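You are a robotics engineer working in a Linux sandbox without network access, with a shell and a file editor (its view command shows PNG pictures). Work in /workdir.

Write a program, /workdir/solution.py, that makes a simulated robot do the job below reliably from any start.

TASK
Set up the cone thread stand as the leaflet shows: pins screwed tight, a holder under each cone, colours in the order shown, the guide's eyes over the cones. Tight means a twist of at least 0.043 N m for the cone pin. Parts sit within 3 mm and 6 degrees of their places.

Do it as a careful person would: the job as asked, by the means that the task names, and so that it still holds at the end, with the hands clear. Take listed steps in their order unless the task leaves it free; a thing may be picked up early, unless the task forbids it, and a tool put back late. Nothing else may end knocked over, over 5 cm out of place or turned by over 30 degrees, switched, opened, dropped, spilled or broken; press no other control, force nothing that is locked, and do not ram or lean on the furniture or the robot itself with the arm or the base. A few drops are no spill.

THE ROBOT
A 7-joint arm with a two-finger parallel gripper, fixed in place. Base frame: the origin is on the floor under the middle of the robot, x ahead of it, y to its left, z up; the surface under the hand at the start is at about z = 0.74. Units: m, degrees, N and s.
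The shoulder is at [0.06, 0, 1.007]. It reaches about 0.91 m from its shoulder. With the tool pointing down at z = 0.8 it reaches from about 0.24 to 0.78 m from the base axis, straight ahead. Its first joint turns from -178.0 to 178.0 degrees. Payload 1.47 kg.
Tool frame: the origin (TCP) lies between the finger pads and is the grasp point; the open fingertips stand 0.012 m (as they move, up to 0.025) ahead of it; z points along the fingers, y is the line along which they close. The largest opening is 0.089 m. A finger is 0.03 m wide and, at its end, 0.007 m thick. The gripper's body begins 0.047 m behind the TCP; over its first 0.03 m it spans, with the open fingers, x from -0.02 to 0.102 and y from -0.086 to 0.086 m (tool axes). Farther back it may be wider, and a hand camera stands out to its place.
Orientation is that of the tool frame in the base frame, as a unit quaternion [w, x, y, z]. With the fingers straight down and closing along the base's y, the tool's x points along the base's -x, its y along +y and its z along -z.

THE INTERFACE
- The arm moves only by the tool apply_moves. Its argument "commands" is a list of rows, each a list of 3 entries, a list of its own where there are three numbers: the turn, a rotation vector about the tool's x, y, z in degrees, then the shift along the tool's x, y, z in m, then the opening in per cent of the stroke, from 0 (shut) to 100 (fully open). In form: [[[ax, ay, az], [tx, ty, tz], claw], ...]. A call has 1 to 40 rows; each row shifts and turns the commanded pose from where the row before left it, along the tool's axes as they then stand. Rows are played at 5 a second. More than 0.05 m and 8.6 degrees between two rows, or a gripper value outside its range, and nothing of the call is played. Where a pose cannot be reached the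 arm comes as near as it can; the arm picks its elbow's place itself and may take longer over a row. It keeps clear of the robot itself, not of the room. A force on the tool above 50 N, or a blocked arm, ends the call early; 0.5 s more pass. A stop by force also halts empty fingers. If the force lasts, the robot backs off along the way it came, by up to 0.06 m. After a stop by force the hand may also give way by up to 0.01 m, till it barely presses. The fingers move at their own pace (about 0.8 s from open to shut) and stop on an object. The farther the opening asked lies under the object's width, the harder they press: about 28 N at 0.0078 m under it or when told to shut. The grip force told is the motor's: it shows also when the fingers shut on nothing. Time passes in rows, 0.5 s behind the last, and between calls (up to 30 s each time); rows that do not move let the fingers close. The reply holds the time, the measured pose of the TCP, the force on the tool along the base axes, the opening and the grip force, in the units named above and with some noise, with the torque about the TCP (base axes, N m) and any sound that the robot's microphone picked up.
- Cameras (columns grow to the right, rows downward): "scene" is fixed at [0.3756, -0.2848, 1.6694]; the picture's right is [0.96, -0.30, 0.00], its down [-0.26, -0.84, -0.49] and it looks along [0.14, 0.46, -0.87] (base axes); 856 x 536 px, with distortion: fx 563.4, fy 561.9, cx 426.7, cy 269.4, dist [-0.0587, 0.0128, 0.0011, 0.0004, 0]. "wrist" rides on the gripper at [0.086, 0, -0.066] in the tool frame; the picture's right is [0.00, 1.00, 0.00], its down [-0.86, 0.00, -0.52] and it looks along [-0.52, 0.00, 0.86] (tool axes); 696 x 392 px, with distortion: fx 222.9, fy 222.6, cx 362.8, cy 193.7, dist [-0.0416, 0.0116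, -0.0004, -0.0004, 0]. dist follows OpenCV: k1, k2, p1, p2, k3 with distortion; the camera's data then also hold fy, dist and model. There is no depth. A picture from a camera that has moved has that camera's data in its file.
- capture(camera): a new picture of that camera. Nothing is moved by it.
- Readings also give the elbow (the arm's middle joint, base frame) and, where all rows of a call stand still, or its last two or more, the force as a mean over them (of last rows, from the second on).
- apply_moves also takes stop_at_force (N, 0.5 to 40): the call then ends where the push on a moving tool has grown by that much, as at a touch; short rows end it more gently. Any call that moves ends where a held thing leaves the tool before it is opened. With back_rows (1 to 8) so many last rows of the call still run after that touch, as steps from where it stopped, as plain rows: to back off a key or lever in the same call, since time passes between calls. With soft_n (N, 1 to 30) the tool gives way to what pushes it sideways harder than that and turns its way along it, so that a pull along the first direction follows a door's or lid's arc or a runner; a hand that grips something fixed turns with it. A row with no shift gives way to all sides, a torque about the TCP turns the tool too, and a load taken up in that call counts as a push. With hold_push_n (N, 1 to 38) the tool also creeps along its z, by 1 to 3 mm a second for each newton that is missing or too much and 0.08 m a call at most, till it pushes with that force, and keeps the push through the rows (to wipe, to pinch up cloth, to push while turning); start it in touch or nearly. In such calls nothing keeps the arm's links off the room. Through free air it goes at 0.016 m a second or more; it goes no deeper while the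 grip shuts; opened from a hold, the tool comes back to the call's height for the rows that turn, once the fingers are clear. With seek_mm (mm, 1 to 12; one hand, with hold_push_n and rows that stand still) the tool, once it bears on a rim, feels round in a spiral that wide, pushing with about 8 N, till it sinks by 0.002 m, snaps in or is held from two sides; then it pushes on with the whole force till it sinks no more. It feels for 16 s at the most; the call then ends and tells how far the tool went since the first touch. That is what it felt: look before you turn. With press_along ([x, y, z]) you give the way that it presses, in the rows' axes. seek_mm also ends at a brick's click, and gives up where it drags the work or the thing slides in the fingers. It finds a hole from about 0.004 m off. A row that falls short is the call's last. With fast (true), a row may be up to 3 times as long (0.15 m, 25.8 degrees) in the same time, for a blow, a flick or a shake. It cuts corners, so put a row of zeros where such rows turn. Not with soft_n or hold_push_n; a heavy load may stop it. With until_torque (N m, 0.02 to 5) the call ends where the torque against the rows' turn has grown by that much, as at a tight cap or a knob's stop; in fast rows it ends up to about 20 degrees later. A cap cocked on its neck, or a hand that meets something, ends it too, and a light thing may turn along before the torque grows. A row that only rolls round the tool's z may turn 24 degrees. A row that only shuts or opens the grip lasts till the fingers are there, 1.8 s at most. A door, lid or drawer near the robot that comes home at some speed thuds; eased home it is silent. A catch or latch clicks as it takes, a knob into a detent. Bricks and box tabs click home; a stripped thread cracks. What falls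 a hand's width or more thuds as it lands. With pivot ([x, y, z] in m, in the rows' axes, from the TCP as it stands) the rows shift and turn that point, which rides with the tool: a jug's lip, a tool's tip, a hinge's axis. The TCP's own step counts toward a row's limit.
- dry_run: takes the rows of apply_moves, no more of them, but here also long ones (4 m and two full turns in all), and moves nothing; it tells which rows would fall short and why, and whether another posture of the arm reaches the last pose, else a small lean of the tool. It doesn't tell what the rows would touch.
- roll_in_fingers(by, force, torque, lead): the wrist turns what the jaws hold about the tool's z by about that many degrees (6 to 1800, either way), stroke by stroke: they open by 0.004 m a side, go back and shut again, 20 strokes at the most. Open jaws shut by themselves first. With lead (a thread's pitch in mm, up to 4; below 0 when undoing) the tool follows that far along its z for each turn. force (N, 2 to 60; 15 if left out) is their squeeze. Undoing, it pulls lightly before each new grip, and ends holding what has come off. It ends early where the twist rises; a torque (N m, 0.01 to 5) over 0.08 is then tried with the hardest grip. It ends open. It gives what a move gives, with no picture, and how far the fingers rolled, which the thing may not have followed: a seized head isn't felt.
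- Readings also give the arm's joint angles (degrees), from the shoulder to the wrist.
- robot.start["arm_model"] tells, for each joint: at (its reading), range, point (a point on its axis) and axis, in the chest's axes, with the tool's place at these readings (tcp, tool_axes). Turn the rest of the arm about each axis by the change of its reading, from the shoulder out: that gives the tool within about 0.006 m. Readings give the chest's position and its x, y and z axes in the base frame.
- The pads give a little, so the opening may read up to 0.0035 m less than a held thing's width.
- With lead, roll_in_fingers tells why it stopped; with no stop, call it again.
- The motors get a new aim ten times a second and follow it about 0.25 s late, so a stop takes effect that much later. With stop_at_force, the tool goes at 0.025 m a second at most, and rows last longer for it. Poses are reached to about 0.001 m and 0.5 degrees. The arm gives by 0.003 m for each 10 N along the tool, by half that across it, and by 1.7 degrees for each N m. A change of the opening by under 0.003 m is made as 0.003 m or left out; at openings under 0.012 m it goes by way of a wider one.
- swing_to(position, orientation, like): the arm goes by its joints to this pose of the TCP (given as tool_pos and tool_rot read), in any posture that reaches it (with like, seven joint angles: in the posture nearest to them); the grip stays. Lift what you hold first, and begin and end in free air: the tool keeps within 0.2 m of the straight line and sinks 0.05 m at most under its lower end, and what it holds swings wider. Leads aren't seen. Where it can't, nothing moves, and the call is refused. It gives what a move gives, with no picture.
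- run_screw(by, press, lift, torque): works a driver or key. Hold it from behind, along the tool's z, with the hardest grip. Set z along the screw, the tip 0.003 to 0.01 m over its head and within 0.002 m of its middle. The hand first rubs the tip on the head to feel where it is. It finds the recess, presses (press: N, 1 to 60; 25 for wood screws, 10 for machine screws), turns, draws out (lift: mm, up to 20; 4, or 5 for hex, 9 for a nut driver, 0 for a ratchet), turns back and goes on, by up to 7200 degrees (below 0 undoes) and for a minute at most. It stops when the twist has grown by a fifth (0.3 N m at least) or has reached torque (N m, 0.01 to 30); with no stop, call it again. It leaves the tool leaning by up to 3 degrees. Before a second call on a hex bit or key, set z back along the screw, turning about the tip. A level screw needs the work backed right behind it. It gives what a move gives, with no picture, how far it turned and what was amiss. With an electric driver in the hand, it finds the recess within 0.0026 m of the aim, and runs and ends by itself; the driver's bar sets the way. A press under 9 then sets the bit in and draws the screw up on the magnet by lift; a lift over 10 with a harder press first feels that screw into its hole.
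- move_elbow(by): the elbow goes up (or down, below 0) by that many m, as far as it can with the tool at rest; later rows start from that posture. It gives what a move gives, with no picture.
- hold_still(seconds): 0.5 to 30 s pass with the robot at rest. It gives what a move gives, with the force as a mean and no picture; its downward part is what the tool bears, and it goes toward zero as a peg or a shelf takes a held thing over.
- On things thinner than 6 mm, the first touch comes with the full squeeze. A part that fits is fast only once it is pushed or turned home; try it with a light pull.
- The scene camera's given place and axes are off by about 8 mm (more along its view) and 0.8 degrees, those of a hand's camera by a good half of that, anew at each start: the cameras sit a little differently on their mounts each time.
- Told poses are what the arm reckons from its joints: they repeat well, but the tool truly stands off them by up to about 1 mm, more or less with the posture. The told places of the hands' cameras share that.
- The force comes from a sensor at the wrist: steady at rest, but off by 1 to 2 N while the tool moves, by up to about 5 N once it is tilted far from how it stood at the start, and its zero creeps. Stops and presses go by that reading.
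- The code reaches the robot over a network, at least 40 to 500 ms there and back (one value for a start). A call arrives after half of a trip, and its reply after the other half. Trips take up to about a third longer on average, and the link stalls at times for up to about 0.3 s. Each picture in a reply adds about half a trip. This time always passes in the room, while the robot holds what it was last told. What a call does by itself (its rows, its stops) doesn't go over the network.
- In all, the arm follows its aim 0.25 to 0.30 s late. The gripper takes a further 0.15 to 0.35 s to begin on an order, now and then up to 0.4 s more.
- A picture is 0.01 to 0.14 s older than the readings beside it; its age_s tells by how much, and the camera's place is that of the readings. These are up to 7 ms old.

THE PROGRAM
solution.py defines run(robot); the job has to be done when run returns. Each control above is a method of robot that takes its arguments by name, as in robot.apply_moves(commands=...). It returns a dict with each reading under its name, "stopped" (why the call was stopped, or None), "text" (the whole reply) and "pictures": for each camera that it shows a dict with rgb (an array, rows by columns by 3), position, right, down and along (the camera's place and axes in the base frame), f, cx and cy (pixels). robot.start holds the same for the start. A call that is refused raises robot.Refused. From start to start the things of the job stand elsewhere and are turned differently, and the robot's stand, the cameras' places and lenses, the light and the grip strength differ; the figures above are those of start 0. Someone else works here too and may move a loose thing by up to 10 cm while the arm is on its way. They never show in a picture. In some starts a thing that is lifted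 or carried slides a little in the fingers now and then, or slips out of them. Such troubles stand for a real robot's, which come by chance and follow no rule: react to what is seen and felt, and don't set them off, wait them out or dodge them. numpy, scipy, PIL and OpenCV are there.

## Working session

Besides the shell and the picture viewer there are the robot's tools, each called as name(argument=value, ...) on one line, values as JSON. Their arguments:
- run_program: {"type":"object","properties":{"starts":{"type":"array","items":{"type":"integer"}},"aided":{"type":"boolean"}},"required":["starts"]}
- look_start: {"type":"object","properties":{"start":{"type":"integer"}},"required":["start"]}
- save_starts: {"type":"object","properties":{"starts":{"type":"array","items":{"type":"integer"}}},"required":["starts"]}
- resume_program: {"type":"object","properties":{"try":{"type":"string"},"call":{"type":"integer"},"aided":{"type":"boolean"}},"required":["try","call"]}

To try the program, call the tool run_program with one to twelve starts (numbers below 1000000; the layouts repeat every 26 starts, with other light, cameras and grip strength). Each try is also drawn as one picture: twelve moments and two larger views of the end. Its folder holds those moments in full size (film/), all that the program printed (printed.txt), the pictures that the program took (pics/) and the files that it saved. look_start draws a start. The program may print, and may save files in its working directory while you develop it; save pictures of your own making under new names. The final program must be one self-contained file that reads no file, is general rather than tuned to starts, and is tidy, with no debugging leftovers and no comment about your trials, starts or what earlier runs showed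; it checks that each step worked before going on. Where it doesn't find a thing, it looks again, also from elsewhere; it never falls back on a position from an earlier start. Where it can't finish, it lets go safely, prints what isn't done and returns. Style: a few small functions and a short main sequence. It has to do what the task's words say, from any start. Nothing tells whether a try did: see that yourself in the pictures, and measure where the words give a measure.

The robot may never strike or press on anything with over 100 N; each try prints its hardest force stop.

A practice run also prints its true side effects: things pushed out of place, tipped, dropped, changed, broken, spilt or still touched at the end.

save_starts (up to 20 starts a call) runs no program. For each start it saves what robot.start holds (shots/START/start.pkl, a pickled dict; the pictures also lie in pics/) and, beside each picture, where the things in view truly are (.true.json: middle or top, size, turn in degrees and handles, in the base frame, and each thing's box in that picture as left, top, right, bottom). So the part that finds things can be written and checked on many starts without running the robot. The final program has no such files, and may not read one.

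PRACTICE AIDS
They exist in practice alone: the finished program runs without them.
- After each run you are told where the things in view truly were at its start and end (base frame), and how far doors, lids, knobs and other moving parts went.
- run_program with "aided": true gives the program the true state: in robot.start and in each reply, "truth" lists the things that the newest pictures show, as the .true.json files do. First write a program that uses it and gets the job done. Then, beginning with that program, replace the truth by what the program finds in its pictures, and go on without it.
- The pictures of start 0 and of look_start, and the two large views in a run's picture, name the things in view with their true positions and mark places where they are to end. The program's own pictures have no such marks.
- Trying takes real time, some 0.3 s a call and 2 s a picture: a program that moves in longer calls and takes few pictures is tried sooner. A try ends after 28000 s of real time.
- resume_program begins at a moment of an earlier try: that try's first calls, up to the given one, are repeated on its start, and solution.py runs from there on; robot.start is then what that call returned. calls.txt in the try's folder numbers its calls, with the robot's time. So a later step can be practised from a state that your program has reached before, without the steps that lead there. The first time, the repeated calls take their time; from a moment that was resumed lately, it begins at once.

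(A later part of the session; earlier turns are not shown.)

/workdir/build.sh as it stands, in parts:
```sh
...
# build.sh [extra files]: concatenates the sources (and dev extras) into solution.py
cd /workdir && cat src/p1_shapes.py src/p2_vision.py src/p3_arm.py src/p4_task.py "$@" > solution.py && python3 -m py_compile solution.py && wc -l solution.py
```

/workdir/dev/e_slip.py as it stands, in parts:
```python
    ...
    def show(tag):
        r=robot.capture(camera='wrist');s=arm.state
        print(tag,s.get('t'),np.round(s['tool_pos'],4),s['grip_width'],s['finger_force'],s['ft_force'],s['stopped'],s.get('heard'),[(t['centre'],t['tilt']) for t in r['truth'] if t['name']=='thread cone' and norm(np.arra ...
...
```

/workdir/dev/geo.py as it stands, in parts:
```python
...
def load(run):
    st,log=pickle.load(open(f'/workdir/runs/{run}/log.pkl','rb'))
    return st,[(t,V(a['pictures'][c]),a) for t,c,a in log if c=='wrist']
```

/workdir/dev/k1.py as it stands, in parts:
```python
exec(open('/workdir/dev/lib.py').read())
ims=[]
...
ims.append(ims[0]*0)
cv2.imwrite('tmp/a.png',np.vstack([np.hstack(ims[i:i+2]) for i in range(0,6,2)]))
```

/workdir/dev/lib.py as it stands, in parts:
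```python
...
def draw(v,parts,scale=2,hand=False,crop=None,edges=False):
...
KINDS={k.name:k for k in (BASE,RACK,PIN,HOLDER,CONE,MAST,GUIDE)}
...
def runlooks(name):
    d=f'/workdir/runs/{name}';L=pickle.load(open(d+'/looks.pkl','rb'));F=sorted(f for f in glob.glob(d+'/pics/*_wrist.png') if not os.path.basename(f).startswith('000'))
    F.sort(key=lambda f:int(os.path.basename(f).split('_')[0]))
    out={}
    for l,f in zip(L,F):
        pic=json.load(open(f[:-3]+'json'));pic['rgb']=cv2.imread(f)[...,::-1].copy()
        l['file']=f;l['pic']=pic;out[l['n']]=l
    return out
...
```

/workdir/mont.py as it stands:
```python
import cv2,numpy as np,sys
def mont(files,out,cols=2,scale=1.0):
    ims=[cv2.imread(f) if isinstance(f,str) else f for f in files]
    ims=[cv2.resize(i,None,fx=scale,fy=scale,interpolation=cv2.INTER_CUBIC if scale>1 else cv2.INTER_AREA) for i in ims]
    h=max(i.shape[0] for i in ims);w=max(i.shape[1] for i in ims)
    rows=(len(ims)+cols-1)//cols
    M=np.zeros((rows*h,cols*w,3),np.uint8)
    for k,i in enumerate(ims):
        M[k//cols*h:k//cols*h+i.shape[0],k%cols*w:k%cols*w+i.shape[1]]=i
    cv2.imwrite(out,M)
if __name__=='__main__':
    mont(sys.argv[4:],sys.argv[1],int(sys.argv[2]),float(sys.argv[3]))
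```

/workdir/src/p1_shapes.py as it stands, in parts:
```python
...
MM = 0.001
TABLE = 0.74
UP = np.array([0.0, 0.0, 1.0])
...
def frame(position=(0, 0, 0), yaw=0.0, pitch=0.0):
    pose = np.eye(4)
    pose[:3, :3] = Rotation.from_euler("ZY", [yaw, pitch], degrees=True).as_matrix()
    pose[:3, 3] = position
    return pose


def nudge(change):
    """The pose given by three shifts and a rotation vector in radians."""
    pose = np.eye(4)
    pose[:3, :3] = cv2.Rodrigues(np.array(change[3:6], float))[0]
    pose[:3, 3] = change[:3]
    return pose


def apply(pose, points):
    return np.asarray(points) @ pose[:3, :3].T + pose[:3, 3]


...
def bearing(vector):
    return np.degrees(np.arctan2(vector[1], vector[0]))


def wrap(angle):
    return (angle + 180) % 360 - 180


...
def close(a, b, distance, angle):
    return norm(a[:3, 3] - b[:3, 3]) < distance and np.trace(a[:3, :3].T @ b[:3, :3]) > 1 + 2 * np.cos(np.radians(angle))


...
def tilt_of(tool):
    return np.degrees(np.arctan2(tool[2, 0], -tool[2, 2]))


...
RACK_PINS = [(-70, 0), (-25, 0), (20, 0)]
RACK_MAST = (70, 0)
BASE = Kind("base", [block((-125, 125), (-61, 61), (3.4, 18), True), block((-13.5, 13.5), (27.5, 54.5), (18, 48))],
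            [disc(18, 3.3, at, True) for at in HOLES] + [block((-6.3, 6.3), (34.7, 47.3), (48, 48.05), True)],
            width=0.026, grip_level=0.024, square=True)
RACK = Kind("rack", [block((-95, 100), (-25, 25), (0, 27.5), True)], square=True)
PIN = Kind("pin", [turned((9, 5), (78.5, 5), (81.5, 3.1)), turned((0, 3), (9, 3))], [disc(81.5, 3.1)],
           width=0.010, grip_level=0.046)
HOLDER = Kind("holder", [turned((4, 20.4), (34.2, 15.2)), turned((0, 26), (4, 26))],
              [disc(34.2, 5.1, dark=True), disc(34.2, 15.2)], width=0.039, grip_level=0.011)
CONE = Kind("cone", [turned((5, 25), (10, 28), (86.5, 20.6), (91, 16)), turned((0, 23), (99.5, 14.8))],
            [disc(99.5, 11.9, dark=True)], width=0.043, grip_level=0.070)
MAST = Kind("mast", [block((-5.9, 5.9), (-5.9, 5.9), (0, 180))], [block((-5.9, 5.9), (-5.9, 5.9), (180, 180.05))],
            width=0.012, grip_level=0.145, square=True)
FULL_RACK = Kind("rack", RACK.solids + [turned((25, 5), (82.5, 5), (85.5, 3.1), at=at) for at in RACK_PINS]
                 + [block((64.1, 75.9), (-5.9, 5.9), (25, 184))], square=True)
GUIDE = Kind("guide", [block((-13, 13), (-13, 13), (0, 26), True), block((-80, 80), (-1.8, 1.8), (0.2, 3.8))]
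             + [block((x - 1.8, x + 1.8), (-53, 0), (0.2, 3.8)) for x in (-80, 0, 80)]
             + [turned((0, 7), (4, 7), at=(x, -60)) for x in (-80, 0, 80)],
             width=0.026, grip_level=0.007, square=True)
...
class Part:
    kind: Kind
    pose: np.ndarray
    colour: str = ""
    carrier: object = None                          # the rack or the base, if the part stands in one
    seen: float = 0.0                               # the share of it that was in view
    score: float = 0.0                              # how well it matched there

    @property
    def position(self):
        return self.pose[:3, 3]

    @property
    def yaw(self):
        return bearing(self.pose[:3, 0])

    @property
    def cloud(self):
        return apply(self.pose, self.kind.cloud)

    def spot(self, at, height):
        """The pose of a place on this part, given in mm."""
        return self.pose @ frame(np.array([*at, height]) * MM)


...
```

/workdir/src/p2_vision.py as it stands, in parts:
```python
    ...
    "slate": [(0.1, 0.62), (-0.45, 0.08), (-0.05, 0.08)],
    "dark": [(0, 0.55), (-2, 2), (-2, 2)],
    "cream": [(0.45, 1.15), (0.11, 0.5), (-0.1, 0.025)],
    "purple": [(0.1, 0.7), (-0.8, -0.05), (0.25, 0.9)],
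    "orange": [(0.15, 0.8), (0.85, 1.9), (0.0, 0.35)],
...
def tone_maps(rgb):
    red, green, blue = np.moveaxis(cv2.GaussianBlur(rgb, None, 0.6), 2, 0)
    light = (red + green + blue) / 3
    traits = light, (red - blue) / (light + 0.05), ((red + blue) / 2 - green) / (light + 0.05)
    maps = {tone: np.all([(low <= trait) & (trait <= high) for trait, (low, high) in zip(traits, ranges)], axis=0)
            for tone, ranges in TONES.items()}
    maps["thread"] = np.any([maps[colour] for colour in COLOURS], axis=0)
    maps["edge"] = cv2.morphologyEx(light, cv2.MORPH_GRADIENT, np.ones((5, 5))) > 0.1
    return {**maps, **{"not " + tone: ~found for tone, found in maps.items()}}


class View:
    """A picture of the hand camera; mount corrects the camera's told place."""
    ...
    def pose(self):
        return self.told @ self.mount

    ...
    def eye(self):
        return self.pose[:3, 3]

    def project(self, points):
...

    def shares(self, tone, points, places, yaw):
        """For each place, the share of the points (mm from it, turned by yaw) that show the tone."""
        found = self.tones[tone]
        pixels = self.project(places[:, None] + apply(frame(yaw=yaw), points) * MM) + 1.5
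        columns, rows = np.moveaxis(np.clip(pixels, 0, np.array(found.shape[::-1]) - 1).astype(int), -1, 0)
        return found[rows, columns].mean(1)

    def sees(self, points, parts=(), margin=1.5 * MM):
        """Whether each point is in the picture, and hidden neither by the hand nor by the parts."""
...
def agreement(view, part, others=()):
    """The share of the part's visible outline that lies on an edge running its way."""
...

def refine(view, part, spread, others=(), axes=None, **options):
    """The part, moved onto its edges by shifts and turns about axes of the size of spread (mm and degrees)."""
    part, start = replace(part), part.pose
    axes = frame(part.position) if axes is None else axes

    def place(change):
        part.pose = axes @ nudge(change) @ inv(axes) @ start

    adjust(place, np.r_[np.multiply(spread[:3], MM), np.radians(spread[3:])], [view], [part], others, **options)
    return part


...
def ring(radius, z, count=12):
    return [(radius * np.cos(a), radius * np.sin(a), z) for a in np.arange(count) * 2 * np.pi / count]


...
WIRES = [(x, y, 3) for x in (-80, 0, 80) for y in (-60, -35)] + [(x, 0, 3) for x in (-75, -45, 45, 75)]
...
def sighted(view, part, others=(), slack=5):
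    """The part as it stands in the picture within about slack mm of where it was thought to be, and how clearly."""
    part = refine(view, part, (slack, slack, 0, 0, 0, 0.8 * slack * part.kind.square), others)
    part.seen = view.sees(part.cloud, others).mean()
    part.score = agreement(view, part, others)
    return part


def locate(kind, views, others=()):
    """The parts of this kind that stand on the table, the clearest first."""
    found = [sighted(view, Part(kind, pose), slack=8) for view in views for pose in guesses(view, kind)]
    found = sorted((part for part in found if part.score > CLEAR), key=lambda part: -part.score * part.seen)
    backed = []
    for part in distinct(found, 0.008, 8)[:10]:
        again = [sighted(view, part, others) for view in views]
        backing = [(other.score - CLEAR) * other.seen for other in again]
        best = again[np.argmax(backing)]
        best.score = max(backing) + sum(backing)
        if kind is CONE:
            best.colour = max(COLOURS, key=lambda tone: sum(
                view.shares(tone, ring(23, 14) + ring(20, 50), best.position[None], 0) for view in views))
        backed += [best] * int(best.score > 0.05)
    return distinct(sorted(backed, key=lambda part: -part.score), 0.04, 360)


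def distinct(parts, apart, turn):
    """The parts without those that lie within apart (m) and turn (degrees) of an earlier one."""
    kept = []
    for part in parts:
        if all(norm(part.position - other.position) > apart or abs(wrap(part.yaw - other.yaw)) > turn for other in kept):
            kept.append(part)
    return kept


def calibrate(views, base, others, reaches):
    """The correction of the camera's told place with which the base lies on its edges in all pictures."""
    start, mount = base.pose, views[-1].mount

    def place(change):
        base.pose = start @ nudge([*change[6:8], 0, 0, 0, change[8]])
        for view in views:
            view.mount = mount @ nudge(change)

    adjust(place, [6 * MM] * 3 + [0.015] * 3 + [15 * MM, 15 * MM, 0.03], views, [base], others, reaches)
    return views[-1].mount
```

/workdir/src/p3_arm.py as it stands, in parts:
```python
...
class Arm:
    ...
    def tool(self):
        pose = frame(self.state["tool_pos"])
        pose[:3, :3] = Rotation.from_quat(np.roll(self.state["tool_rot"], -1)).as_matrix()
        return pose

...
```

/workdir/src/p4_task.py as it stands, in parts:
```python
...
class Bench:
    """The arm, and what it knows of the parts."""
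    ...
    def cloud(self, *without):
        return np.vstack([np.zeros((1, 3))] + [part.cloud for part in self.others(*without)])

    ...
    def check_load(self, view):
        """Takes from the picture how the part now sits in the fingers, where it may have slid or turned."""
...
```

```bash
cd /workdir
cat >> dev/lib.py <<'E'
def mkparts(L):
    P=[Part(KINDS[k],p.copy(),c) for k,p,c,f in L]
    for p,(k,_,_,f) in zip(P,L):
        if f:p.carrier=next(q for q in P if q.kind.name==f)
    return P
def drops(run='022'):
    out=[]
    for f in sorted(glob.glob(f'/workdir/runs/{run}_start*/keep.pkl')):
        for i,k in enumerate(pickle.load(open(f,'rb'))):
            if k['truth'] and k['truth'][0]['centre'][2]>.7 and norm(np.array(k['truth'][0]['centre'][:2])-k['at'][:2])<.4:
                k['name']=f.split('start')[1].split('/')[0]+f'.{i}';out.append(k)
    return out
def views_of(k): return [View(p,t,o,k['mount']) for p,t,o in k['views']]
E
cat > dev/k2.py <<'E'
exec(open('/workdir/dev/lib.py').read())
ims=[]
for k in sorted(drops(),key=lambda k:k['kind']):
    V=views_of(k);c=np.array(k['truth'][0]['centre'])
    v=min(V,key=lambda v:norm(v.project(c)-[360,130]))
    im=np.ascontiguousarray(draw(v,[],1.4,crop=(c,70)));cv2.putText(im,f"{k['name']} {k['kind']} {k['truth'][0]['tilt']}",(2,12),0,.45,(0,255,255));ims.append(im)
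while len(ims)%7:ims.append(ims[0]*0)
cv2.imwrite('tmp/a.png',np.vstack([np.hstack(ims[i:i+7]) for i in range(0,len(ims),7)]))
E
OMP_NUM_THREADS=1 python3 dev/k2.py
cat > dev/h1.py <<'E'
exec(open('/workdir/dev/lib.py').read())
np.set_printoptions(precision=1,suppress=True,linewidth=200)
for s in sys.argv[1:]:
    H=pickle.load(open(f'runs/022_start{s}/held.pkl','rb'));m=H[0]['mount']
    print(s,m[:3,3]*1e3,np.degrees(Rotation.from_matrix(m[:3,:3]).as_rotvec()))
    for h in H[::2]:
        v=View(h['pic'],h['tool'],h['opening'],m);b=Bench.__new__(Bench);b.parts=mkparts(h['parts']);k=KINDS[h['load'][0]];b.load=Part(k,h['load'][1].copy())
        def err():return (h['truth']['centre']-apply(v.tool@b.load.pose,[0,-.0265*(k is GUIDE),k.height/2]))@v.tool[:3,:3]*1e3
        e0=err();b.check_load(v);print('   ',k.name,f'tilt{tilt_of(v.tool):.0f}',e0,'->',err())
E
OMP_NUM_THREADS=1 python3 dev/h1.py 16 14 8
```

```text
16 [0.3 2.5 1.4] [ 0.5  0.1 -0.2]
    pin tilt0 [ 0.6 -0.8  0.7] -> [ 2.7 -1.3  0.7]
    cone tilt-0 [ 7.2 -1.8  0.7] -> [ 3.  -0.7  2.8]
    pin tilt1 [ 2.2 -0.7  0.4] -> [ 2.3 -1.5  0.4]
    guide tilt15 [ 2.3 -1.2  5. ] -> [ 4.9 -1.8 -1.1]
    holder tilt15 [ 4.  -0.7  0.8] -> [ 4.8 -1.6  1.1]
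    holder tilt15 [ 4.4 -1.   0.5] -> [ 4.4 -1.5  0.6]
    pin tilt-15 [-2.6  1.   1.7] -> [-1.1  0.8  1.5]
    mast tilt15 [-0.5 -1.1  1. ] -> [ 1.2 -1.8  1.5]
    holder tilt15 [3.7 0.1 0.7] -> [ 3.7 -1.4  0.7]
    cone tilt-0 [ 5.1 -1.2 -1.6] -> [ 1.6 -1.7  1. ]
14 [ 4.2  3.7 -3.4] [ 0.6  0.2 -0.1]
    pin tilt-0 [ 1.6 -0.4  0.4] -> [ 2.3 -0.4  0.4]
    pin tilt45 [ 2.1 -0.   2.2] -> [ 2.  -1.1  2.1]
    cone tilt-0 [ 3.5 -0.6 -0.2] -> [ 3.4 -0.8 -0.2]
    mast tilt0 [ 0.5 -0.9 -0.4] -> [ 1.5 -1.2 -0.4]
    guide tilt15 [0.9 0.  0.3] -> [ 0.8 -0.9  0.2]
    guide tilt15 [-1.  -0.1  6.2] -> [ 3.  -0.4 -2.2]
    cone tilt-0 [ 3.3 -0.2  0.7] -> [ 2.3 -0.7  0.7]
    holder tilt15 [2.3 0.3 0.8] -> [ 1.6 -1.1  0.6]
    cone tilt-0 [ 2.5 -1.6  3.3] -> [ 1.7 -1.5  0.3]
    holder tilt15 [ 1.4 -0.8  2. ] -> [-0.  -2.4  1.6]
    holder tilt15 [2.3 0.1 2.8] -> [-0.4 -1.6  2.1]
    pin tilt0 [ 0.7 -1.1  1. ] -> [ 0.8 -1.3  1. ]
8 [-3.1 -0.8  4.2] [0.6 0.3 0.4]
    holder tilt15 [ 1.6 -0.3  0.2] -> [1.9 0.3 0.3]
    pin tilt-15 [-1.9 -0.2 -0. ] -> [ 0.1  0.4 -0.6]
    pin tilt-0 [1.4 0.3 0.2] -> [1.9 0.1 0.2]
    cone tilt-0 [2.1 0.1 0.2] -> [2.3 0.2 0.2]
    guide tilt45 [1.2 0.5 2. ] -> [1.2 0.1 2. ]
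    cone tilt0 [ 3.  -0.1 -0.1] -> [ 3.1 -0.2 -0.1]
    pin tilt0 [ 0.  -0.1  0.3] -> [ 2.  -0.1  0.4]
    cone tilt0 [ 2.7  0.7 -0.8] -> [ 2.9 -1.  -0.7]
    holder tilt15 [ 1.9 -0.9  0.9] -> [ 2.1 -0.8  1. ]
    mast tilt15 [1.  0.1 0.2] -> [ 1.8 -0.5  0.4]
    holder tilt15 [1.6 0.2 0.1] -> [ 1.6 -0.5  0.1]
```

View /workdir/tmp/a.png

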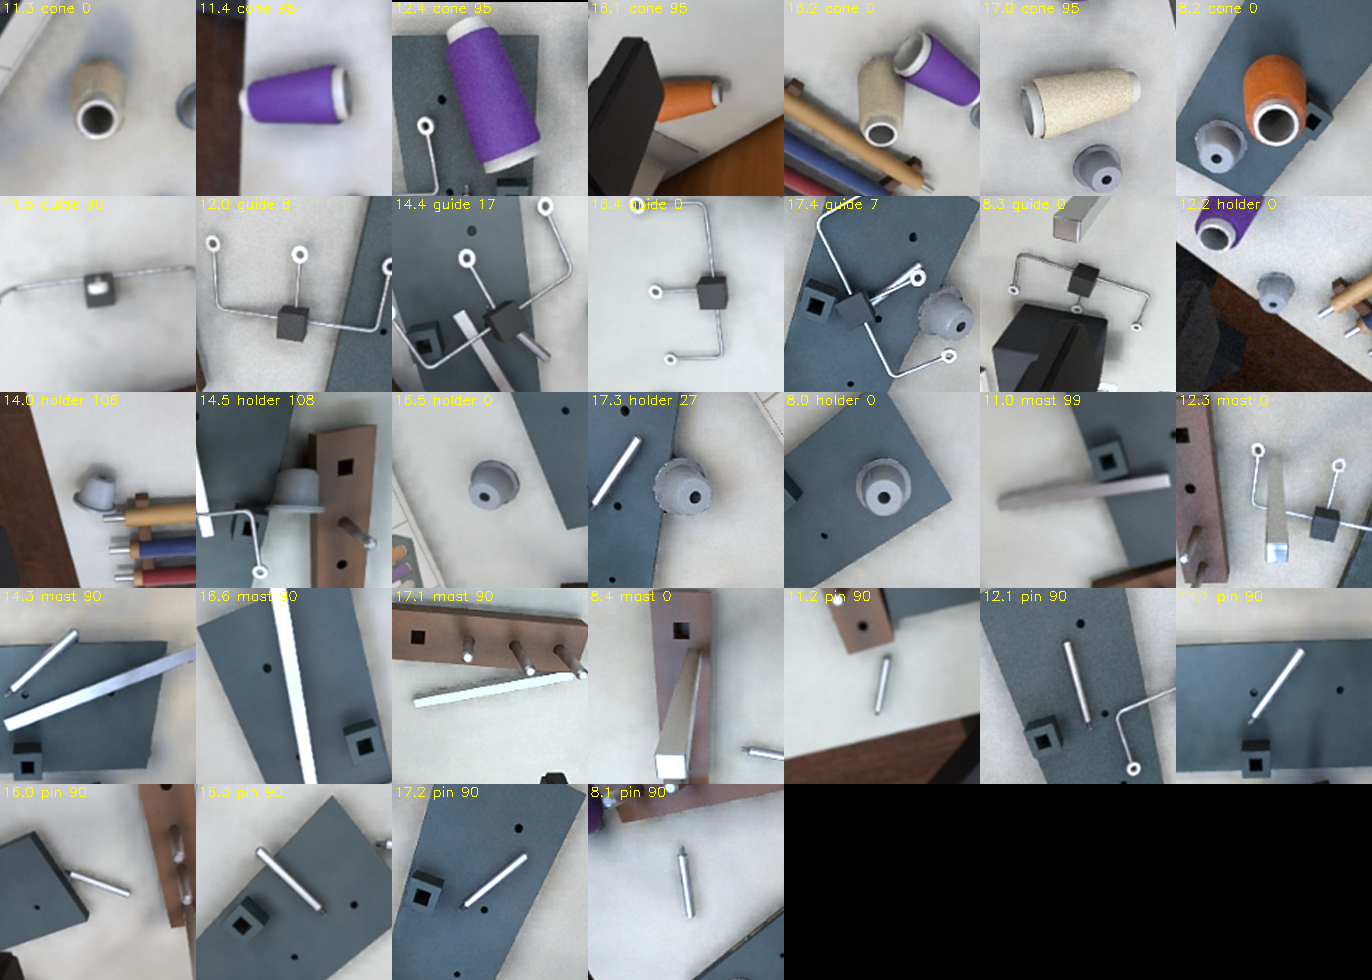

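```bash
cd /workdir && cp -r src tmp/src_before_recovery && python3 - <<'E'
p='src/p2_vision.py';s=open(p).read()
s=s.replace('''    "dark": [(0, 0.55), (-2, 2), (-2, 2)],
''','''    "dark": [(0, 0.55), (-2, 2), (-2, 2)],
    "table": [(0.66, 1.4), (-0.13, 0.13), (-0.05, 0.05)],
''')
s=s.replace('''    return {**maps, **{"not " + tone''','''    ground = cv2.medianBlur(np.clip(light * 160, 0, 255).astype(np.uint8), 33) / 160
    maps["thin"] = cv2.morphologyEx(np.uint8(abs(light - ground) > 0.11), cv2.MORPH_CLOSE, np.ones((7, 7))) > 0
    return {**maps, **{"not " + tone''')
s=s.replace('''    def shares(self, tone, points, places, yaw):
        """For each place, the share of the points (mm from it, turned by yaw) that show the tone."""
        found = self.tones[tone]
        pixels = self.project(places[:, None] + apply(frame(yaw=yaw), points) * MM) + 1.5
        columns, rows = np.moveaxis(np.clip(pixels, 0, np.array(found.shape[::-1]) - 1).astype(int), -1, 0)
        return found[rows, columns].mean(1)
''','''    def read(self, chart, points):
        """What a chart of the picture, with a border of one pixel, holds where the points lie."""
        pixels = np.clip(self.project(points) + 1.5, 0, np.array(chart.shape[::-1]) - 1).astype(int)
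        return chart[pixels[..., 1], pixels[..., 0]]

    def shares(self, tone, points, places, yaw):
        """For each place, the share of the points (mm from it, turned by yaw) that show the tone."""
        return self.read(self.tones[tone], places[:, None] + apply(frame(yaw=yaw), points) * MM).mean(1)

    def evidence(self, tone, parts):
        """A chart that is 1 where the tone shows, -1 where it doesn't, and 0 where one of the parts is."""
        chart = self.tones[tone].astype(np.int8) - self.tones["not " + tone]
        for part in parts:
            for solid in part.kind.solids[part.kind in (BASE, RACK):] + part.kind.marks:
                hull = cv2.convexHull(np.int32(self.project(apply(part.pose, solid.corners)) + 1.5))
                cv2.polylines(cv2.fillConvexPoly(chart, hull, 0), [hull], True, 0, 5)
        return chart

    def points_on(self, pixels, heights):
        """The points at these heights that the pixels show."""
        rays = cv2.undistortPoints((pixels - self.centre) / self.focal, np.eye(3), np.array(self.dist, float))[:, 0]
        rays = np.c_[rays, np.ones(len(rays))] @ self.pose[:3, :3].T
        return self.eye + rays * ((heights - self.eye[2]) / np.minimum(rays[:, 2], -0.1))[:, None]
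''')
s=s.replace('''def refine(view, part, spread,''','''def refine(views, part, spread,''').replace("np.radians(spread[3:])], [view], [part]","np.radians(spread[3:])], views, [part]")
s=s.replace("part = refine(view, part, (slack","part = refine([view], part, (slack")
s=s.replace('''def calibrate(views''','''def spine(*heights):
    return [(0, 0, z) for z in heights]


BODIES = {          # a tone, points within the part that show it from all sides, and points round it
    PIN: ("thin", spine(*range(12, 80, 6)), ring(14, 25, 4) + ring(14, 65, 4) + spine(-6, -12, 88, 94)),
    MAST: ("thin", spine(*range(5, 180, 14)), ring(18, 45, 4) + ring(18, 135, 4) + spine(-8, -16, 188, 196)),
    HOLDER: ("grey", ring(23, 2, 8) + ring(12, 31, 6), ring(33, 0, 8) + ring(25, 36, 6) + spine(-10, 46)),
    CONE: ("", ring(21, 14, 8) + ring(16, 82, 6), ring(36, 10, 8) + ring(29, 85, 6) + spine(-10, 108)),
    GUIDE: ("thin", WIRES + ring(9, 22, 4), [(x, y, 0) for x in (-100, -40, 40, 100) for y in (-30, -60, 25)]),
}


def tumbles(part, views, others, table):
    """Poses in any attitude, likeliest first, in which the part fills its tone in all the pictures."""
    tone, inner, outer = BODIES[part.kind]
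    charts, random = [view.evidence(tone or part.colour, others) for view in views], np.random.default_rng(0)
    middle = np.mean(inner, 0) * MM

    def support(points):
        return sum(view.read(chart, points) for view, chart in zip(views, charts))

    def scores(places, turns):
        inside, outside = (places[:, None] + (np.array(points) * MM - middle) @ turns.transpose(0, 2, 1)
                           for points in (inner, outer))
        sunk = np.maximum(TABLE + 2 * MM - inside[..., 2].min(1), 0)
        return support(inside).mean(1) - 0.5 * support(outside).mean(1) - 150 * sunk

    pixels = [random.choice(np.argwhere(chart >= max(chart.max(), 0))[:, ::-1] - 1.0, 30000) for chart in charts]
    places = np.vstack([view.points_on(some, TABLE + 0.21 * random.random(len(some)) ** 2)
                        for view, some in zip(views, pixels)])
    places = places[(support(places) > 1) & (table.margin(places) > 0)]
    if not len(places):
        return []
    turns = Rotation.random(60000, random_state=0).as_matrix()
    places = random.choice(places, len(turns)) - turns @ (random.choice(inner, len(turns)) * MM - middle)
    for kept, spread in ((1500, 7), (600, 6), (300, 5), (200, 4), (200, 3), (200, 2), (200, 1.5)):
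        best = np.argsort(-scores(places, turns))[:kept]
        places, turns = places[best], turns[best]
        for _ in range(6):
            jolts = random.normal(0, spread * MM, (2, len(places), 3))
            tried = places + jolts[0], Rotation.from_rotvec(jolts[1] / np.ptp(inner, axis=0).max() / MM * 2).as_matrix() @ turns
            better = scores(*tried) > scores(places, turns)
            places[better], turns[better] = tried[0][better], tried[1][better]
    best = np.argsort(-scores(places, turns))
    return [nudge([*(place - turn @ middle), *cv2.Rodrigues(turn)[0][:, 0]]) for place, turn in zip(places[best], turns[best])]


class Table:
    """The stretch of table that bears nothing but the parts."""
    CORNER, CELL, SIZE = np.array([-0.3, -0.7]), 0.01, (130, 170)

    def __init__(self, views, parts):
        self.places = np.array([[*(self.CORNER + self.CELL * np.array(at)), TABLE] for at in np.ndindex(self.SIZE)])
        votes = 0
        for view in views:
            bare = view.read(view.tones["table"], self.places) | ~view.sees(self.places, parts, 8 * MM)
            votes = votes + view.sees(self.places) * np.where(bare, 3, -2)
        self.margins = self.CELL * cv2.distanceTransform(np.uint8(votes > 0).reshape(self.SIZE), cv2.DIST_L2, 5)

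    def margin(self, points):
        """How far inside that stretch the points lie."""
        at = np.clip(np.rint((points[..., :2] - self.CORNER) / self.CELL), 0, np.subtract(self.SIZE, 1)).astype(int)
        return self.margins[at[..., 0], at[..., 1]]


def calibrate(views''')
open(p,'w').write(s)
E
cat > dev/t1.py <<'E'
exec(open('/workdir/dev/lib.py').read())
def survey_views(name):
    d=f'/workdir/runs/{name}';F=sorted((f for f in glob.glob(d+'/pics/*_wrist.png') if not os.path.basename(f).startswith('000')),key=lambda f:int(os.path.basename(f).split('_')[0]))[:9]
    V=[]
    for f in F:
        pic=json.load(open(f[:-3]+'json'));pic['rgb']=cv2.imread(f)[...,::-1].copy()
        v=View(pic,np.eye(4),.0887,np.eye(4));v.tool=v.told@inv(CAM);V.append(v)
    return V
l=next(iter(runlooks('018_start3').values()));CAM=inv(l['tool'])@View(l['pic'],l['tool'],0,np.eye(4)).told
def offline_survey(name):
    views=survey_views(name);base=locate(BASE,views[:5])[0]
    calibrate(views[-4:],base,[],(20,14,10,6,4,3));calibrate(views,base,[],(4,3,2));P=[base]
    for found in locate(FULL_RACK,views,P)[:1]:
        rack=Part(RACK,found.pose);P+=[rack,Part(MAST,rack.spot(RACK_MAST,4),carrier=rack)]+[Part(PIN,rack.spot(at,4),carrier=rack) for at in RACK_PINS]
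    for kind,count in ((CONE,3),(HOLDER,3),(GUIDE,1)):P+=locate(kind,views,P)[:count]
    return views,P
if __name__=='__main__':
  ims=[];out={}
  for name in sys.argv[1:]:
    V,P=offline_survey(name);t=time.time();T=Table(V,P);print(name,len(P),time.time()-t)
    out[int(name.split('start')[1])]=(T.margins,[(p.kind.name,p.pose,p.colour,p.carrier and p.carrier.kind.name) for p in P])
    im=cv2.applyColorMap(np.uint8(np.clip(T.margins*2000,0,255)),cv2.COLORMAP_VIRIDIS);im[T.margins==0]=0
    for p in P:
        at=np.rint((p.cloud[:,:2]-T.CORNER)/T.CELL).astype(int);im[at[:,0],at[:,1]]=(0,0,255)
    ims.append(cv2.resize(im[::-1,::-1],None,fx=2,fy=2,interpolation=0))
  pickle.dump(out,open('tmp/tables.pkl','wb'))
  while len(ims)%4:ims.append(ims[0]*0)
  cv2.imwrite('tmp/a.png',np.vstack([np.hstack(ims[i:i+4]) for i in range(0,len(ims),4)]))
E
OMP_NUM_THREADS=1 python3 dev/t1.py 022_start{8,11,12,14,16,17} 021_start{3,13} 013_start{1,2,4,5,6,7,9,10}
```

```text
022_start8 13 0.9993014335632324
022_start11 13 0.9494438171386719
022_start12 13 1.024219274520874
022_start14 13 1.065006971359253
022_start16 13 1.2022275924682617
022_start17 13 1.267054557800293
021_start3 13 1.0486228466033936
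021_start13 13 0.9103257656097412
013_start1 13 0.8964142799377441
013_start2 13 1.0637016296386719
013_start4 13 1.1460680961608887
013_start5 13 1.1111104488372803
013_start6 13 1.1385486125946045
013_start7 13 1.018502950668335
013_start9 13 1.123995304107666
013_start10 13 1.1980750560760498
```

View /workdir/tmp/a.png

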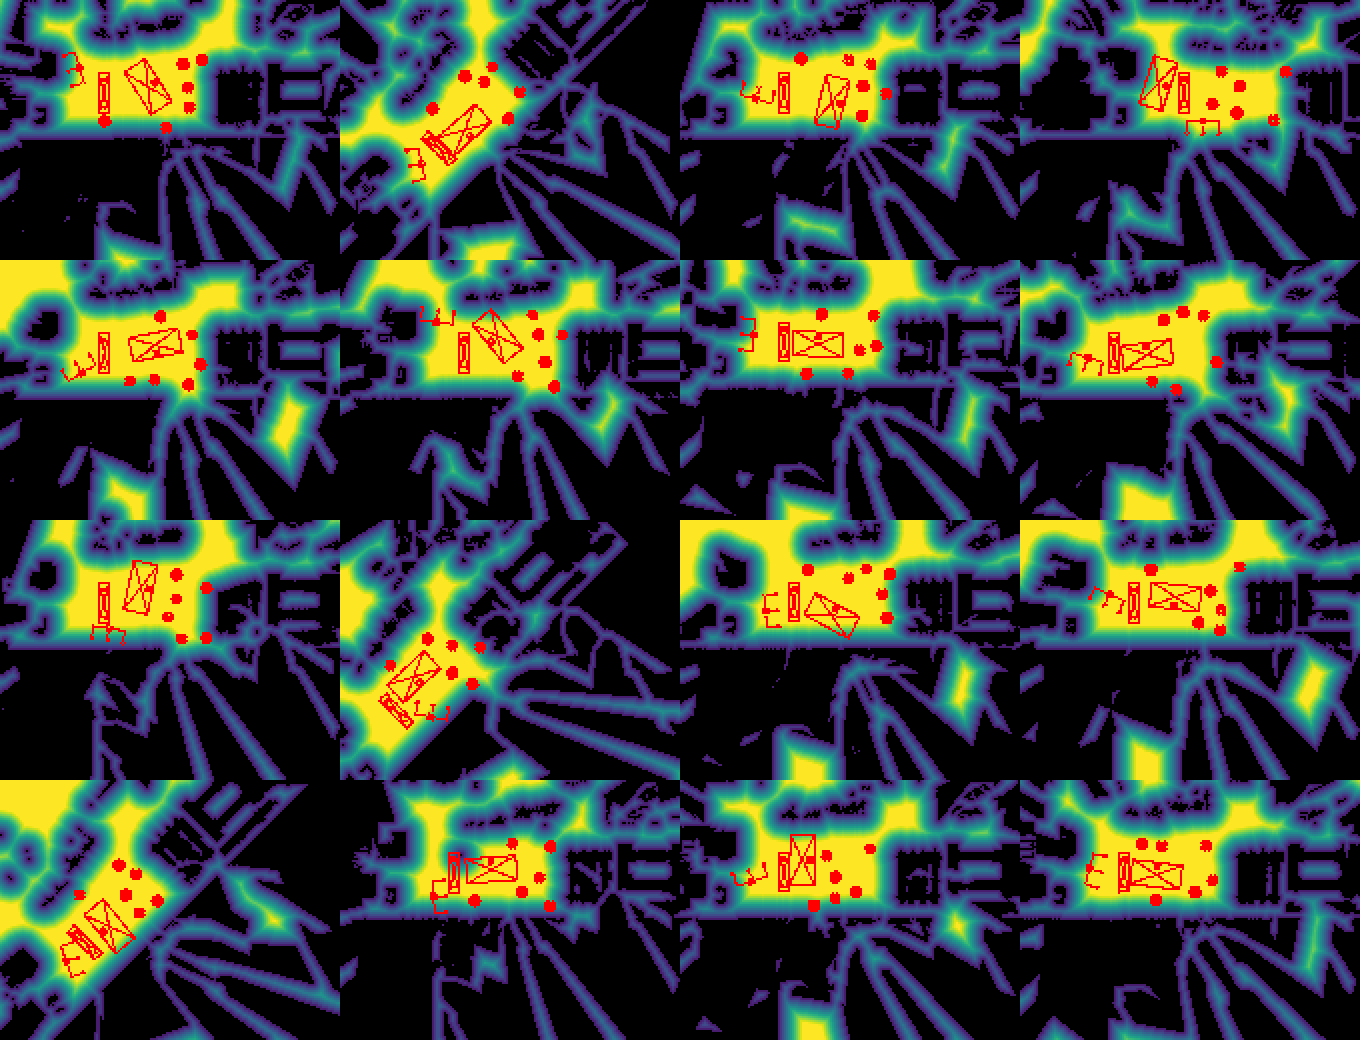

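```bash
cd /workdir && python3 - <<'E'
p='src/p2_vision.py';s=open(p).read()
a=s.index('class Table:');b=s.index('def calibrate(views')
s=s[:a]+'''def laid(kind, pose):
    """The pose, made plumb where it nearly is; a part that is alike all round is rolled so that its y is level."""
    axis = pose[:3, 2]
    lean = np.degrees(np.arccos(np.clip(axis[2], -1, 1)))
    if lean < 5:
        return frame(pose[:3, 3], bearing(pose[:3, 0]))
    return pose if kind is GUIDE else frame(pose[:3, 3], bearing(axis), lean)


def locate_fallen(part, views, others):
    """The part wherever and however it lies or stands in the pictures, or None."""
    kind, found = part.kind, []
    for rough in distinct([replace(part, pose=pose) for pose in tumbles(part, views, others)], 0.012, 20)[:5]:
        ends = [np.eye(4)] + [frame(UP * kind.height, 0, 180)] * (kind is not GUIDE)
        for pose in [rough.pose @ end @ frame(yaw=turn) for end in ends for turn in (0, 30, 60)[:3 if kind is MAST else 1]]:
            fit = refine(views, replace(part, pose=pose), (6, 6, 6, 8, 8, 8), others)
            shares = np.array([view.sees(fit.cloud, others).mean() for view in views])
            fit.score = shares @ [agreement(view, fit, others) for view in views] / max(shares.sum(), 1.5)
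            found += [fit] * int(fit.cloud[:, 2].min() > TABLE - 0.006)
    return sorted(found, key=lambda fit: -fit.score)


'''+s[b:]
s=s.replace("def tumbles(part, views, others, table):","def tumbles(part, views, others):").replace("places[(support(places) > 1) & (table.margin(places) > 0)]","places[support(places) > 1]")
s=s.replace('''    "table": [(0.66, 1.4), (-0.13, 0.13), (-0.05, 0.05)],
''','')
s=s.replace('''        if all(norm(part.position - other.position) > apart or abs(wrap(part.yaw - other.yaw)) > turn for other in kept):
''','''        if all(norm(part.middle - other.middle) > apart or (part.kind.square and not close(part.pose, other.pose, 1, turn))
               for other in kept):
''').replace("0.04, 360)","0.04, 180)")
open(p,'w').write(s)
p='src/p1_shapes.py';s=open(p).read()
s=s.replace('''    @property
    def yaw(self):''','''    @property
    def middle(self):
        return apply(self.pose, UP * self.kind.height / 2)

    @property
    def yaw(self):''')
open(p,'w').write(s)
E
cat > dev/t2.py <<'E'
exec(open('/workdir/dev/lib.py').read())
np.set_printoptions(precision=0,suppress=True,linewidth=200)
ims=[];D=sorted(drops(),key=lambda k:k['kind']);part_of=int(os.environ.get('H',-1))
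for i,k in enumerate(D):
    if sys.argv[1:] and k['kind'] not in sys.argv[1:] and k['name'] not in sys.argv[1:]:continue
    V=views_of(k);c=np.array(k['truth'][0]['centre']);P=mkparts(k['parts']);kind=KINDS[k['kind']];t=time.time()
    # earlier drops of the same run are unknown to the run's part list; add them from the earlier results
    f=f"tmp/fall_{k['name'].split('.')[0]}.pkl";old=pickle.load(open(f,'rb')) if os.path.exists(f) else {}
    P+=[Part(KINDS[n],p) for j,(n,p) in old.items() if j<int(k['name'].split('.')[1])]
    F=locate_fallen(Part(kind,frame(k['at']),k['colour']),V,P)
    def d(p):
        e=(apply(p.pose,[0,-.0265*(kind is GUIDE),kind.height/2])-c)*1e3
        return f"{p.score:.2f} {e} {np.degrees(np.arccos(p.pose[2,2])):.0f}"
    good=F and norm(apply(F[0].pose,[0,-.0265*(kind is GUIDE),kind.height/2])-c)<.007
    print('ok ' if good else 'BAD',k['name'],k['kind'],k['truth'][0]['tilt'],'|',' | '.join(d(p) for p in F[:3]),f'{time.time()-t:.0f}s',flush=True)
    if good:
        old=pickle.load(open(f,'rb')) if os.path.exists(f) else {};old[int(k['name'].split('.')[1])]=(k['kind'],F[0].pose);pickle.dump(old,open(f,'wb'))
    v=min(V,key=lambda v:norm(v.project(c)-[360,130]))
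    im=np.ascontiguousarray(draw(v,F[:1],2,crop=(c,55)));cv2.putText(im,f"{k['name']} {k['kind']} {k['truth'][0]['tilt']}",(2,12),0,.45,(0,255,255));ims.append(im)
while len(ims)%6:ims.append(ims[0]*0)
cv2.imwrite(os.environ.get('OUT','tmp/a.png'),np.vstack([np.hstack(ims[i:i+6]) for i in range(0,len(ims),6)]))
E
export OMP_NUM_THREADS=1; (OUT=tmp/b.png python3 dev/t2.py pin mast > tmp/o1.txt 2>&1 &  python3 dev/t2.py cone holder guide > tmp/o2.txt 2>&1; wait); cat tmp/o1.txt tmp/o2.txt
```

```text
Traceback (most recent call last):
  File "/workdir/dev/t2.py", line 10, in <module>
    F=locate_fallen(Part(kind,frame(k['at']),k['colour']),V,P)
  File "/workdir/src/p2_vision.py", line 336, in locate_fallen
    for rough in distinct([replace(part, pose=pose) for pose in tumbles(part, views, others)], 0.012, 20)[:5]:
                                                                ~~~~~~~^^^^^^^^^^^^^^^^^^^^^
  File "/workdir/src/p2_vision.py", line 311, in tumbles
    places = random.choice(places, len(turns)) - turns @ (random.choice(inner, len(turns)) * MM - middle)
                                                 ~~~~~~^~~~~~~~~~~~~~~~~~~~~~~~~~~~~~~~~~~~~~~~~~~~~~~~~~
ValueError: matmul: Input operand 1 has a mismatch in its core dimension 0, with gufunc signature (n?,k),(k,m?)->(n?,m?) (size 60000 is different from 3)
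Traceback (most recent call last):
  File "/workdir/dev/t2.py", line 10, in <module>
    F=locate_fallen(Part(kind,frame(k['at']),k['colour']),V,P)
  File "/workdir/src/p2_vision.py", line 336, in locate_fallen
    for rough in distinct([replace(part, pose=pose) for pose in tumbles(part, views, others)], 0.012, 20)[:5]:
                                                                ~~~~~~~^^^^^^^^^^^^^^^^^^^^^
  File "/workdir/src/p2_vision.py", line 311, in tumbles
    places = random.choice(places, len(turns)) - turns @ (random.choice(inner, len(turns)) * MM - middle)
                                                 ~~~~~~^~~~~~~~~~~~~~~~~~~~~~~~~~~~~~~~~~~~~~~~~~~~~~~~~~
ValueError: matmul: Input operand 1 has a mismatch in its core dimension 0, with gufunc signature (n?,k),(k,m?)->(n?,m?) (size 60000 is different from 3)
```

```bash
cd /workdir && python3 - <<'E'
p='src/p2_vision.py';s=open(p).read()
a=s.index('def tumbles(');b=s.index('def laid(')
s=s[:a]+'''def tumbles(part, views, others):
    """Poses in any attitude, likeliest first, in which the part fills its tone in all the pictures."""
    tone, inner, outer = BODIES[part.kind]
    charts, random = [view.evidence(tone or part.colour, others) for view in views], np.random.default_rng(0)
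    middle = np.mean(inner, 0) * MM
    inner, outer = np.array(inner) * MM - middle, np.array(outer) * MM - middle

    def support(points):
        return sum(view.read(chart, points) for view, chart in zip(views, charts))

    def scores(places, turns):
        inside, outside = (places[:, None] + points @ turns.inv().as_matrix() for points in (inner, outer))
        sunk = np.maximum(TABLE + 2 * MM - inside[..., 2].min(1), 0)
        return support(inside).mean(1) - 0.5 * support(outside).mean(1) - 150 * sunk

    count = 40000
    places = np.vstack([view.points_on(random.choice(np.argwhere(chart.T == chart.max()) - 1.0, count),
                                       TABLE + 0.21 * random.random(count) ** 2) for view, chart in zip(views, charts)])
    levels, turns = support(places), Rotation.random(count, random_state=0)
    places = random.choice(places[levels >= min(levels.max(), 2)], count) - turns.apply(random.choice(inner, count))
    for kept, spread in ((2000, 8), (1000, 6), (500, 5), (300, 4), (200, 3), (200, 2), (200, 1.5)):
        for _ in range(6):
            best = np.argsort(-scores(places, turns))[:kept]
            places, turns = places[best], turns[best]
            jolts = random.normal(0, spread * MM, (2, kept, 3))
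            tried = places + jolts[0], Rotation.from_rotvec(jolts[1] / abs(inner).max()) * turns
            better = scores(*tried) > scores(places, turns)
            places[better], turns[better] = tried[0][better], tried[1][better]
    best = np.argsort(-scores(places, turns))
    return [nudge(change) for change in np.c_[places - turns.apply(middle), turns.as_rotvec()][best]]


'''+s[b:]
open(p,'w').write(s)
E
export OMP_NUM_THREADS=1; (OUT=tmp/b.png python3 dev/t2.py pin mast > tmp/o1.txt 2>&1 &  python3 dev/t2.py cone holder guide > tmp/o2.txt 2>&1; wait); cat tmp/o1.txt tmp/o2.txt
```

```text
BAD 11.0 mast 99 | 0.50 [-114.   42.    1.] 92 | 0.48 [-119.   39.   -3.] 93 | 0.45 [-121.   38.   -1.] 94 3s
BAD 12.3 mast 0 | 0.39 [170.  18. -11.] 142 | 0.38 [174.  18. -15.] 141 | 0.32 [167. -15.  -4.] 136 3s
ok  14.3 mast 90 | 0.90 [-1. -0. -1.] 90 | 0.89 [-1. -0. -1.] 90 | 0.88 [-1. -0. -0.] 90 3s
ok  16.6 mast 90 | 0.84 [-1. -2.  0.] 90 | 0.83 [-1. -2.  0.] 90 | 0.82 [-1. -2.  0.] 90 2s
ok  17.1 mast 90 | 0.80 [-1.  0. -1.] 90 | 0.79 [-1.  0. -1.] 90 | 0.79 [-1.  1. -1.] 90 4s
BAD 8.4 mast 0 | 0.35 [ 202. -108.  -93.] 83 | 0.32 [ 203. -107. -101.] 86 | 0.29 [167.   9. -56.] 129 3s
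BAD 11.2 pin 90 | 0.47 [210.  28.  21.] 112 | 0.47 [207.  26.  24.] 67 | 0.38 [-2. -0. -3.] 87 1s
ok  12.1 pin 90 | 0.42 [ 0. -3. -5.] 104 | 0.28 [77.  6. -7.] 70 | 0.27 [ 1.  1. -7.] 77 1s
BAD 14.1 pin 90 | 0.44 [ 7.  2. -7.] 107 | 0.40 [ 7.  3. -2.] 81 | 0.31 [-6.  4. -5.] 103 1s
BAD 16.0 pin 90 | 0.51 [ -3. -35.   6.] 91 | 0.43 [ -4. -35.   7.] 83 | 0.42 [-1. -3. -2.] 84 1s
BAD 16.3 pin 90 | 0.54 [ 36. 110. -19.] 92 | 0.51 [ 37. 110. -18.] 93 | 0.43 [ 28.  99. -19.] 88 1s
BAD 17.2 pin 90 | 0.37 [-50. 136.  -8.] 77 | 0.34 [ 8.  1. -3.] 88 | 0.31 [ 0. -1. -2.] 90 1s
ok  8.1 pin 90 | 0.54 [2. 0. 3.] 94 | 0.53 [-1. -9. -1.] 85 | 0.47 [ 3. -2.  7.] 102 1s
ok  11.3 cone 0 | 0.34 [-0.  1. -5.] 1 | 0.33 [-0.  1. -5.] 1 | 0.18 [ 4. -3. -8.] 153 2s
ok  11.4 cone 95 | 0.69 [-0.  0.  0.] 95 | 0.63 [1. 1. 4.] 101 | 0.32 [-2. -4. 24.] 138 2s
ok  12.4 cone 95 | 0.69 [0. 0. 1.] 95 | 0.47 [1. 1. 6.] 110 | 0.41 [ 7.  0. -3.] 104 2s
BAD 16.1 cone 95 | 0.38 [-9. 33. 21.] 131 | 0.26 [ 35. 223. 165.] 73 | 0.18 [ 34. 224. 167.] 114 2s
BAD 16.2 cone 0 | 0.79 [ 39.  55. -23.] 97 | 0.38 [42. 53. -8.] 127 | 0.17 [36. 56. -7.] 143 2s
ok  17.0 cone 95 | 0.63 [-1.  1.  0.] 94 | 0.34 [-4.  6. 15.] 125 | 0.26 [-5.  9. 24.] 139 2s
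ok  8.2 cone 0 | 0.92 [-0. -1.  2.] 0 | 0.54 [-0. -0. -2.] 2 | 0.41 [ -2.   2. -20.] 169 2s
BAD 11.5 guide 90 | 0.17 [-69. 185.  23.] 131 | 0.15 [-67. 175.  12.] 25 | 0.09 [-58. 154.  42.] 62 2s
BAD 12.0 guide 8 | 0.25 [ -80. -362.   66.] 32 | 0.18 [ -49. -382.   48.] 56 | 0.14 [ -97. -386.   52.] 72 2s
BAD 14.4 guide 17 | 0.18 [ 204. -213.   23.] 66 | 0.14 [ 70. 156.  37.] 50 | 0.13 [ 71. 140.  18.] 130 2s
BAD 16.4 guide 0 | 0.26 [ 285. -146.   44.] 16 | 0.23 [ 285. -163.   43.] 72 | 0.03 [356. 395.  33.] 23 1s
BAD 17.4 guide 7 | 0.23 [141.  49.  13.] 92 | 0.18 [157.  27.  -5.] 142 | 0.16 [153.  23.  16.] 133 2s
BAD 8.3 guide 0 | 0.24 [ 133. -243.   30.] 71 | 0.15 [ 147. -292.   27.] 34 | 0.15 [  75. -265.   95.] 4 2s
BAD 12.2 holder 0 | 0.22 [152. 185.   6.] 119 | 0.17 [37. 73. 41.] 46 | 0.14 [43. 33. 44.] 52 2s
BAD 14.0 holder 106 | 0.42 [ 5. -2.  6.] 106 | 0.34 [ 5.  1. 11.] 83 | 0.28 [ 9.  7. 24.] 57 2s
BAD 14.5 holder 108 | 0.18 [-75. 150.  -5.] 80 | 0.08 [-75. 149.  12.] 97 | 0.07 [-90. 157.  -3.] 117 2s
ok  16.5 holder 0 | 0.82 [-0. -2. -0.] 0 | 0.09 [-12. -13.  14.] 126 | 0.07 [-256.  130.   -1.] 116 1s
ok  17.3 holder 27 | 0.75 [ 0. -0.  1.] 27 | 0.74 [ 0. -0.  1.] 26 | 0.43 [-3.  8. -8.] 119 2s
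ok  8.0 holder 0 | 0.87 [-0. -0.  2.] 0 | 0.86 [-0. -0.  2.] 0 | 0.28 [-8.  1. 13.] 162 2s
```

```bash
cd /workdir && cat > dev/t3.py <<'E'
exec(open('/workdir/dev/lib.py').read())
ims=[]
for k in drops():
    if k['name'] not in sys.argv[1:]:continue
    V=views_of(k);c=np.array(k['truth'][0]['centre']);P=mkparts(k['parts']);kind=KINDS[k['kind']]
    v=min(V,key=lambda v:norm(v.project(c)-[360,130]));ch=v.evidence(BODIES[kind][0] or k['colour'],P)[1:-1,1:-1]
    im=draw(v,[],1);im2=im.copy();im2[ch==1]=(0,0,255);im2[ch==0]=(255,200,0);cv2.circle(im,tuple(int(x) for x in v.project(c)),30,(0,255,0))
    ims.append(np.hstack([im,im2])[:300])
cv2.imwrite('tmp/a.png',np.vstack(ims))
E
OMP_NUM_THREADS=1 python3 dev/t3.py 11.0 16.4 12.2 16.0
```

```text
(no output)
```

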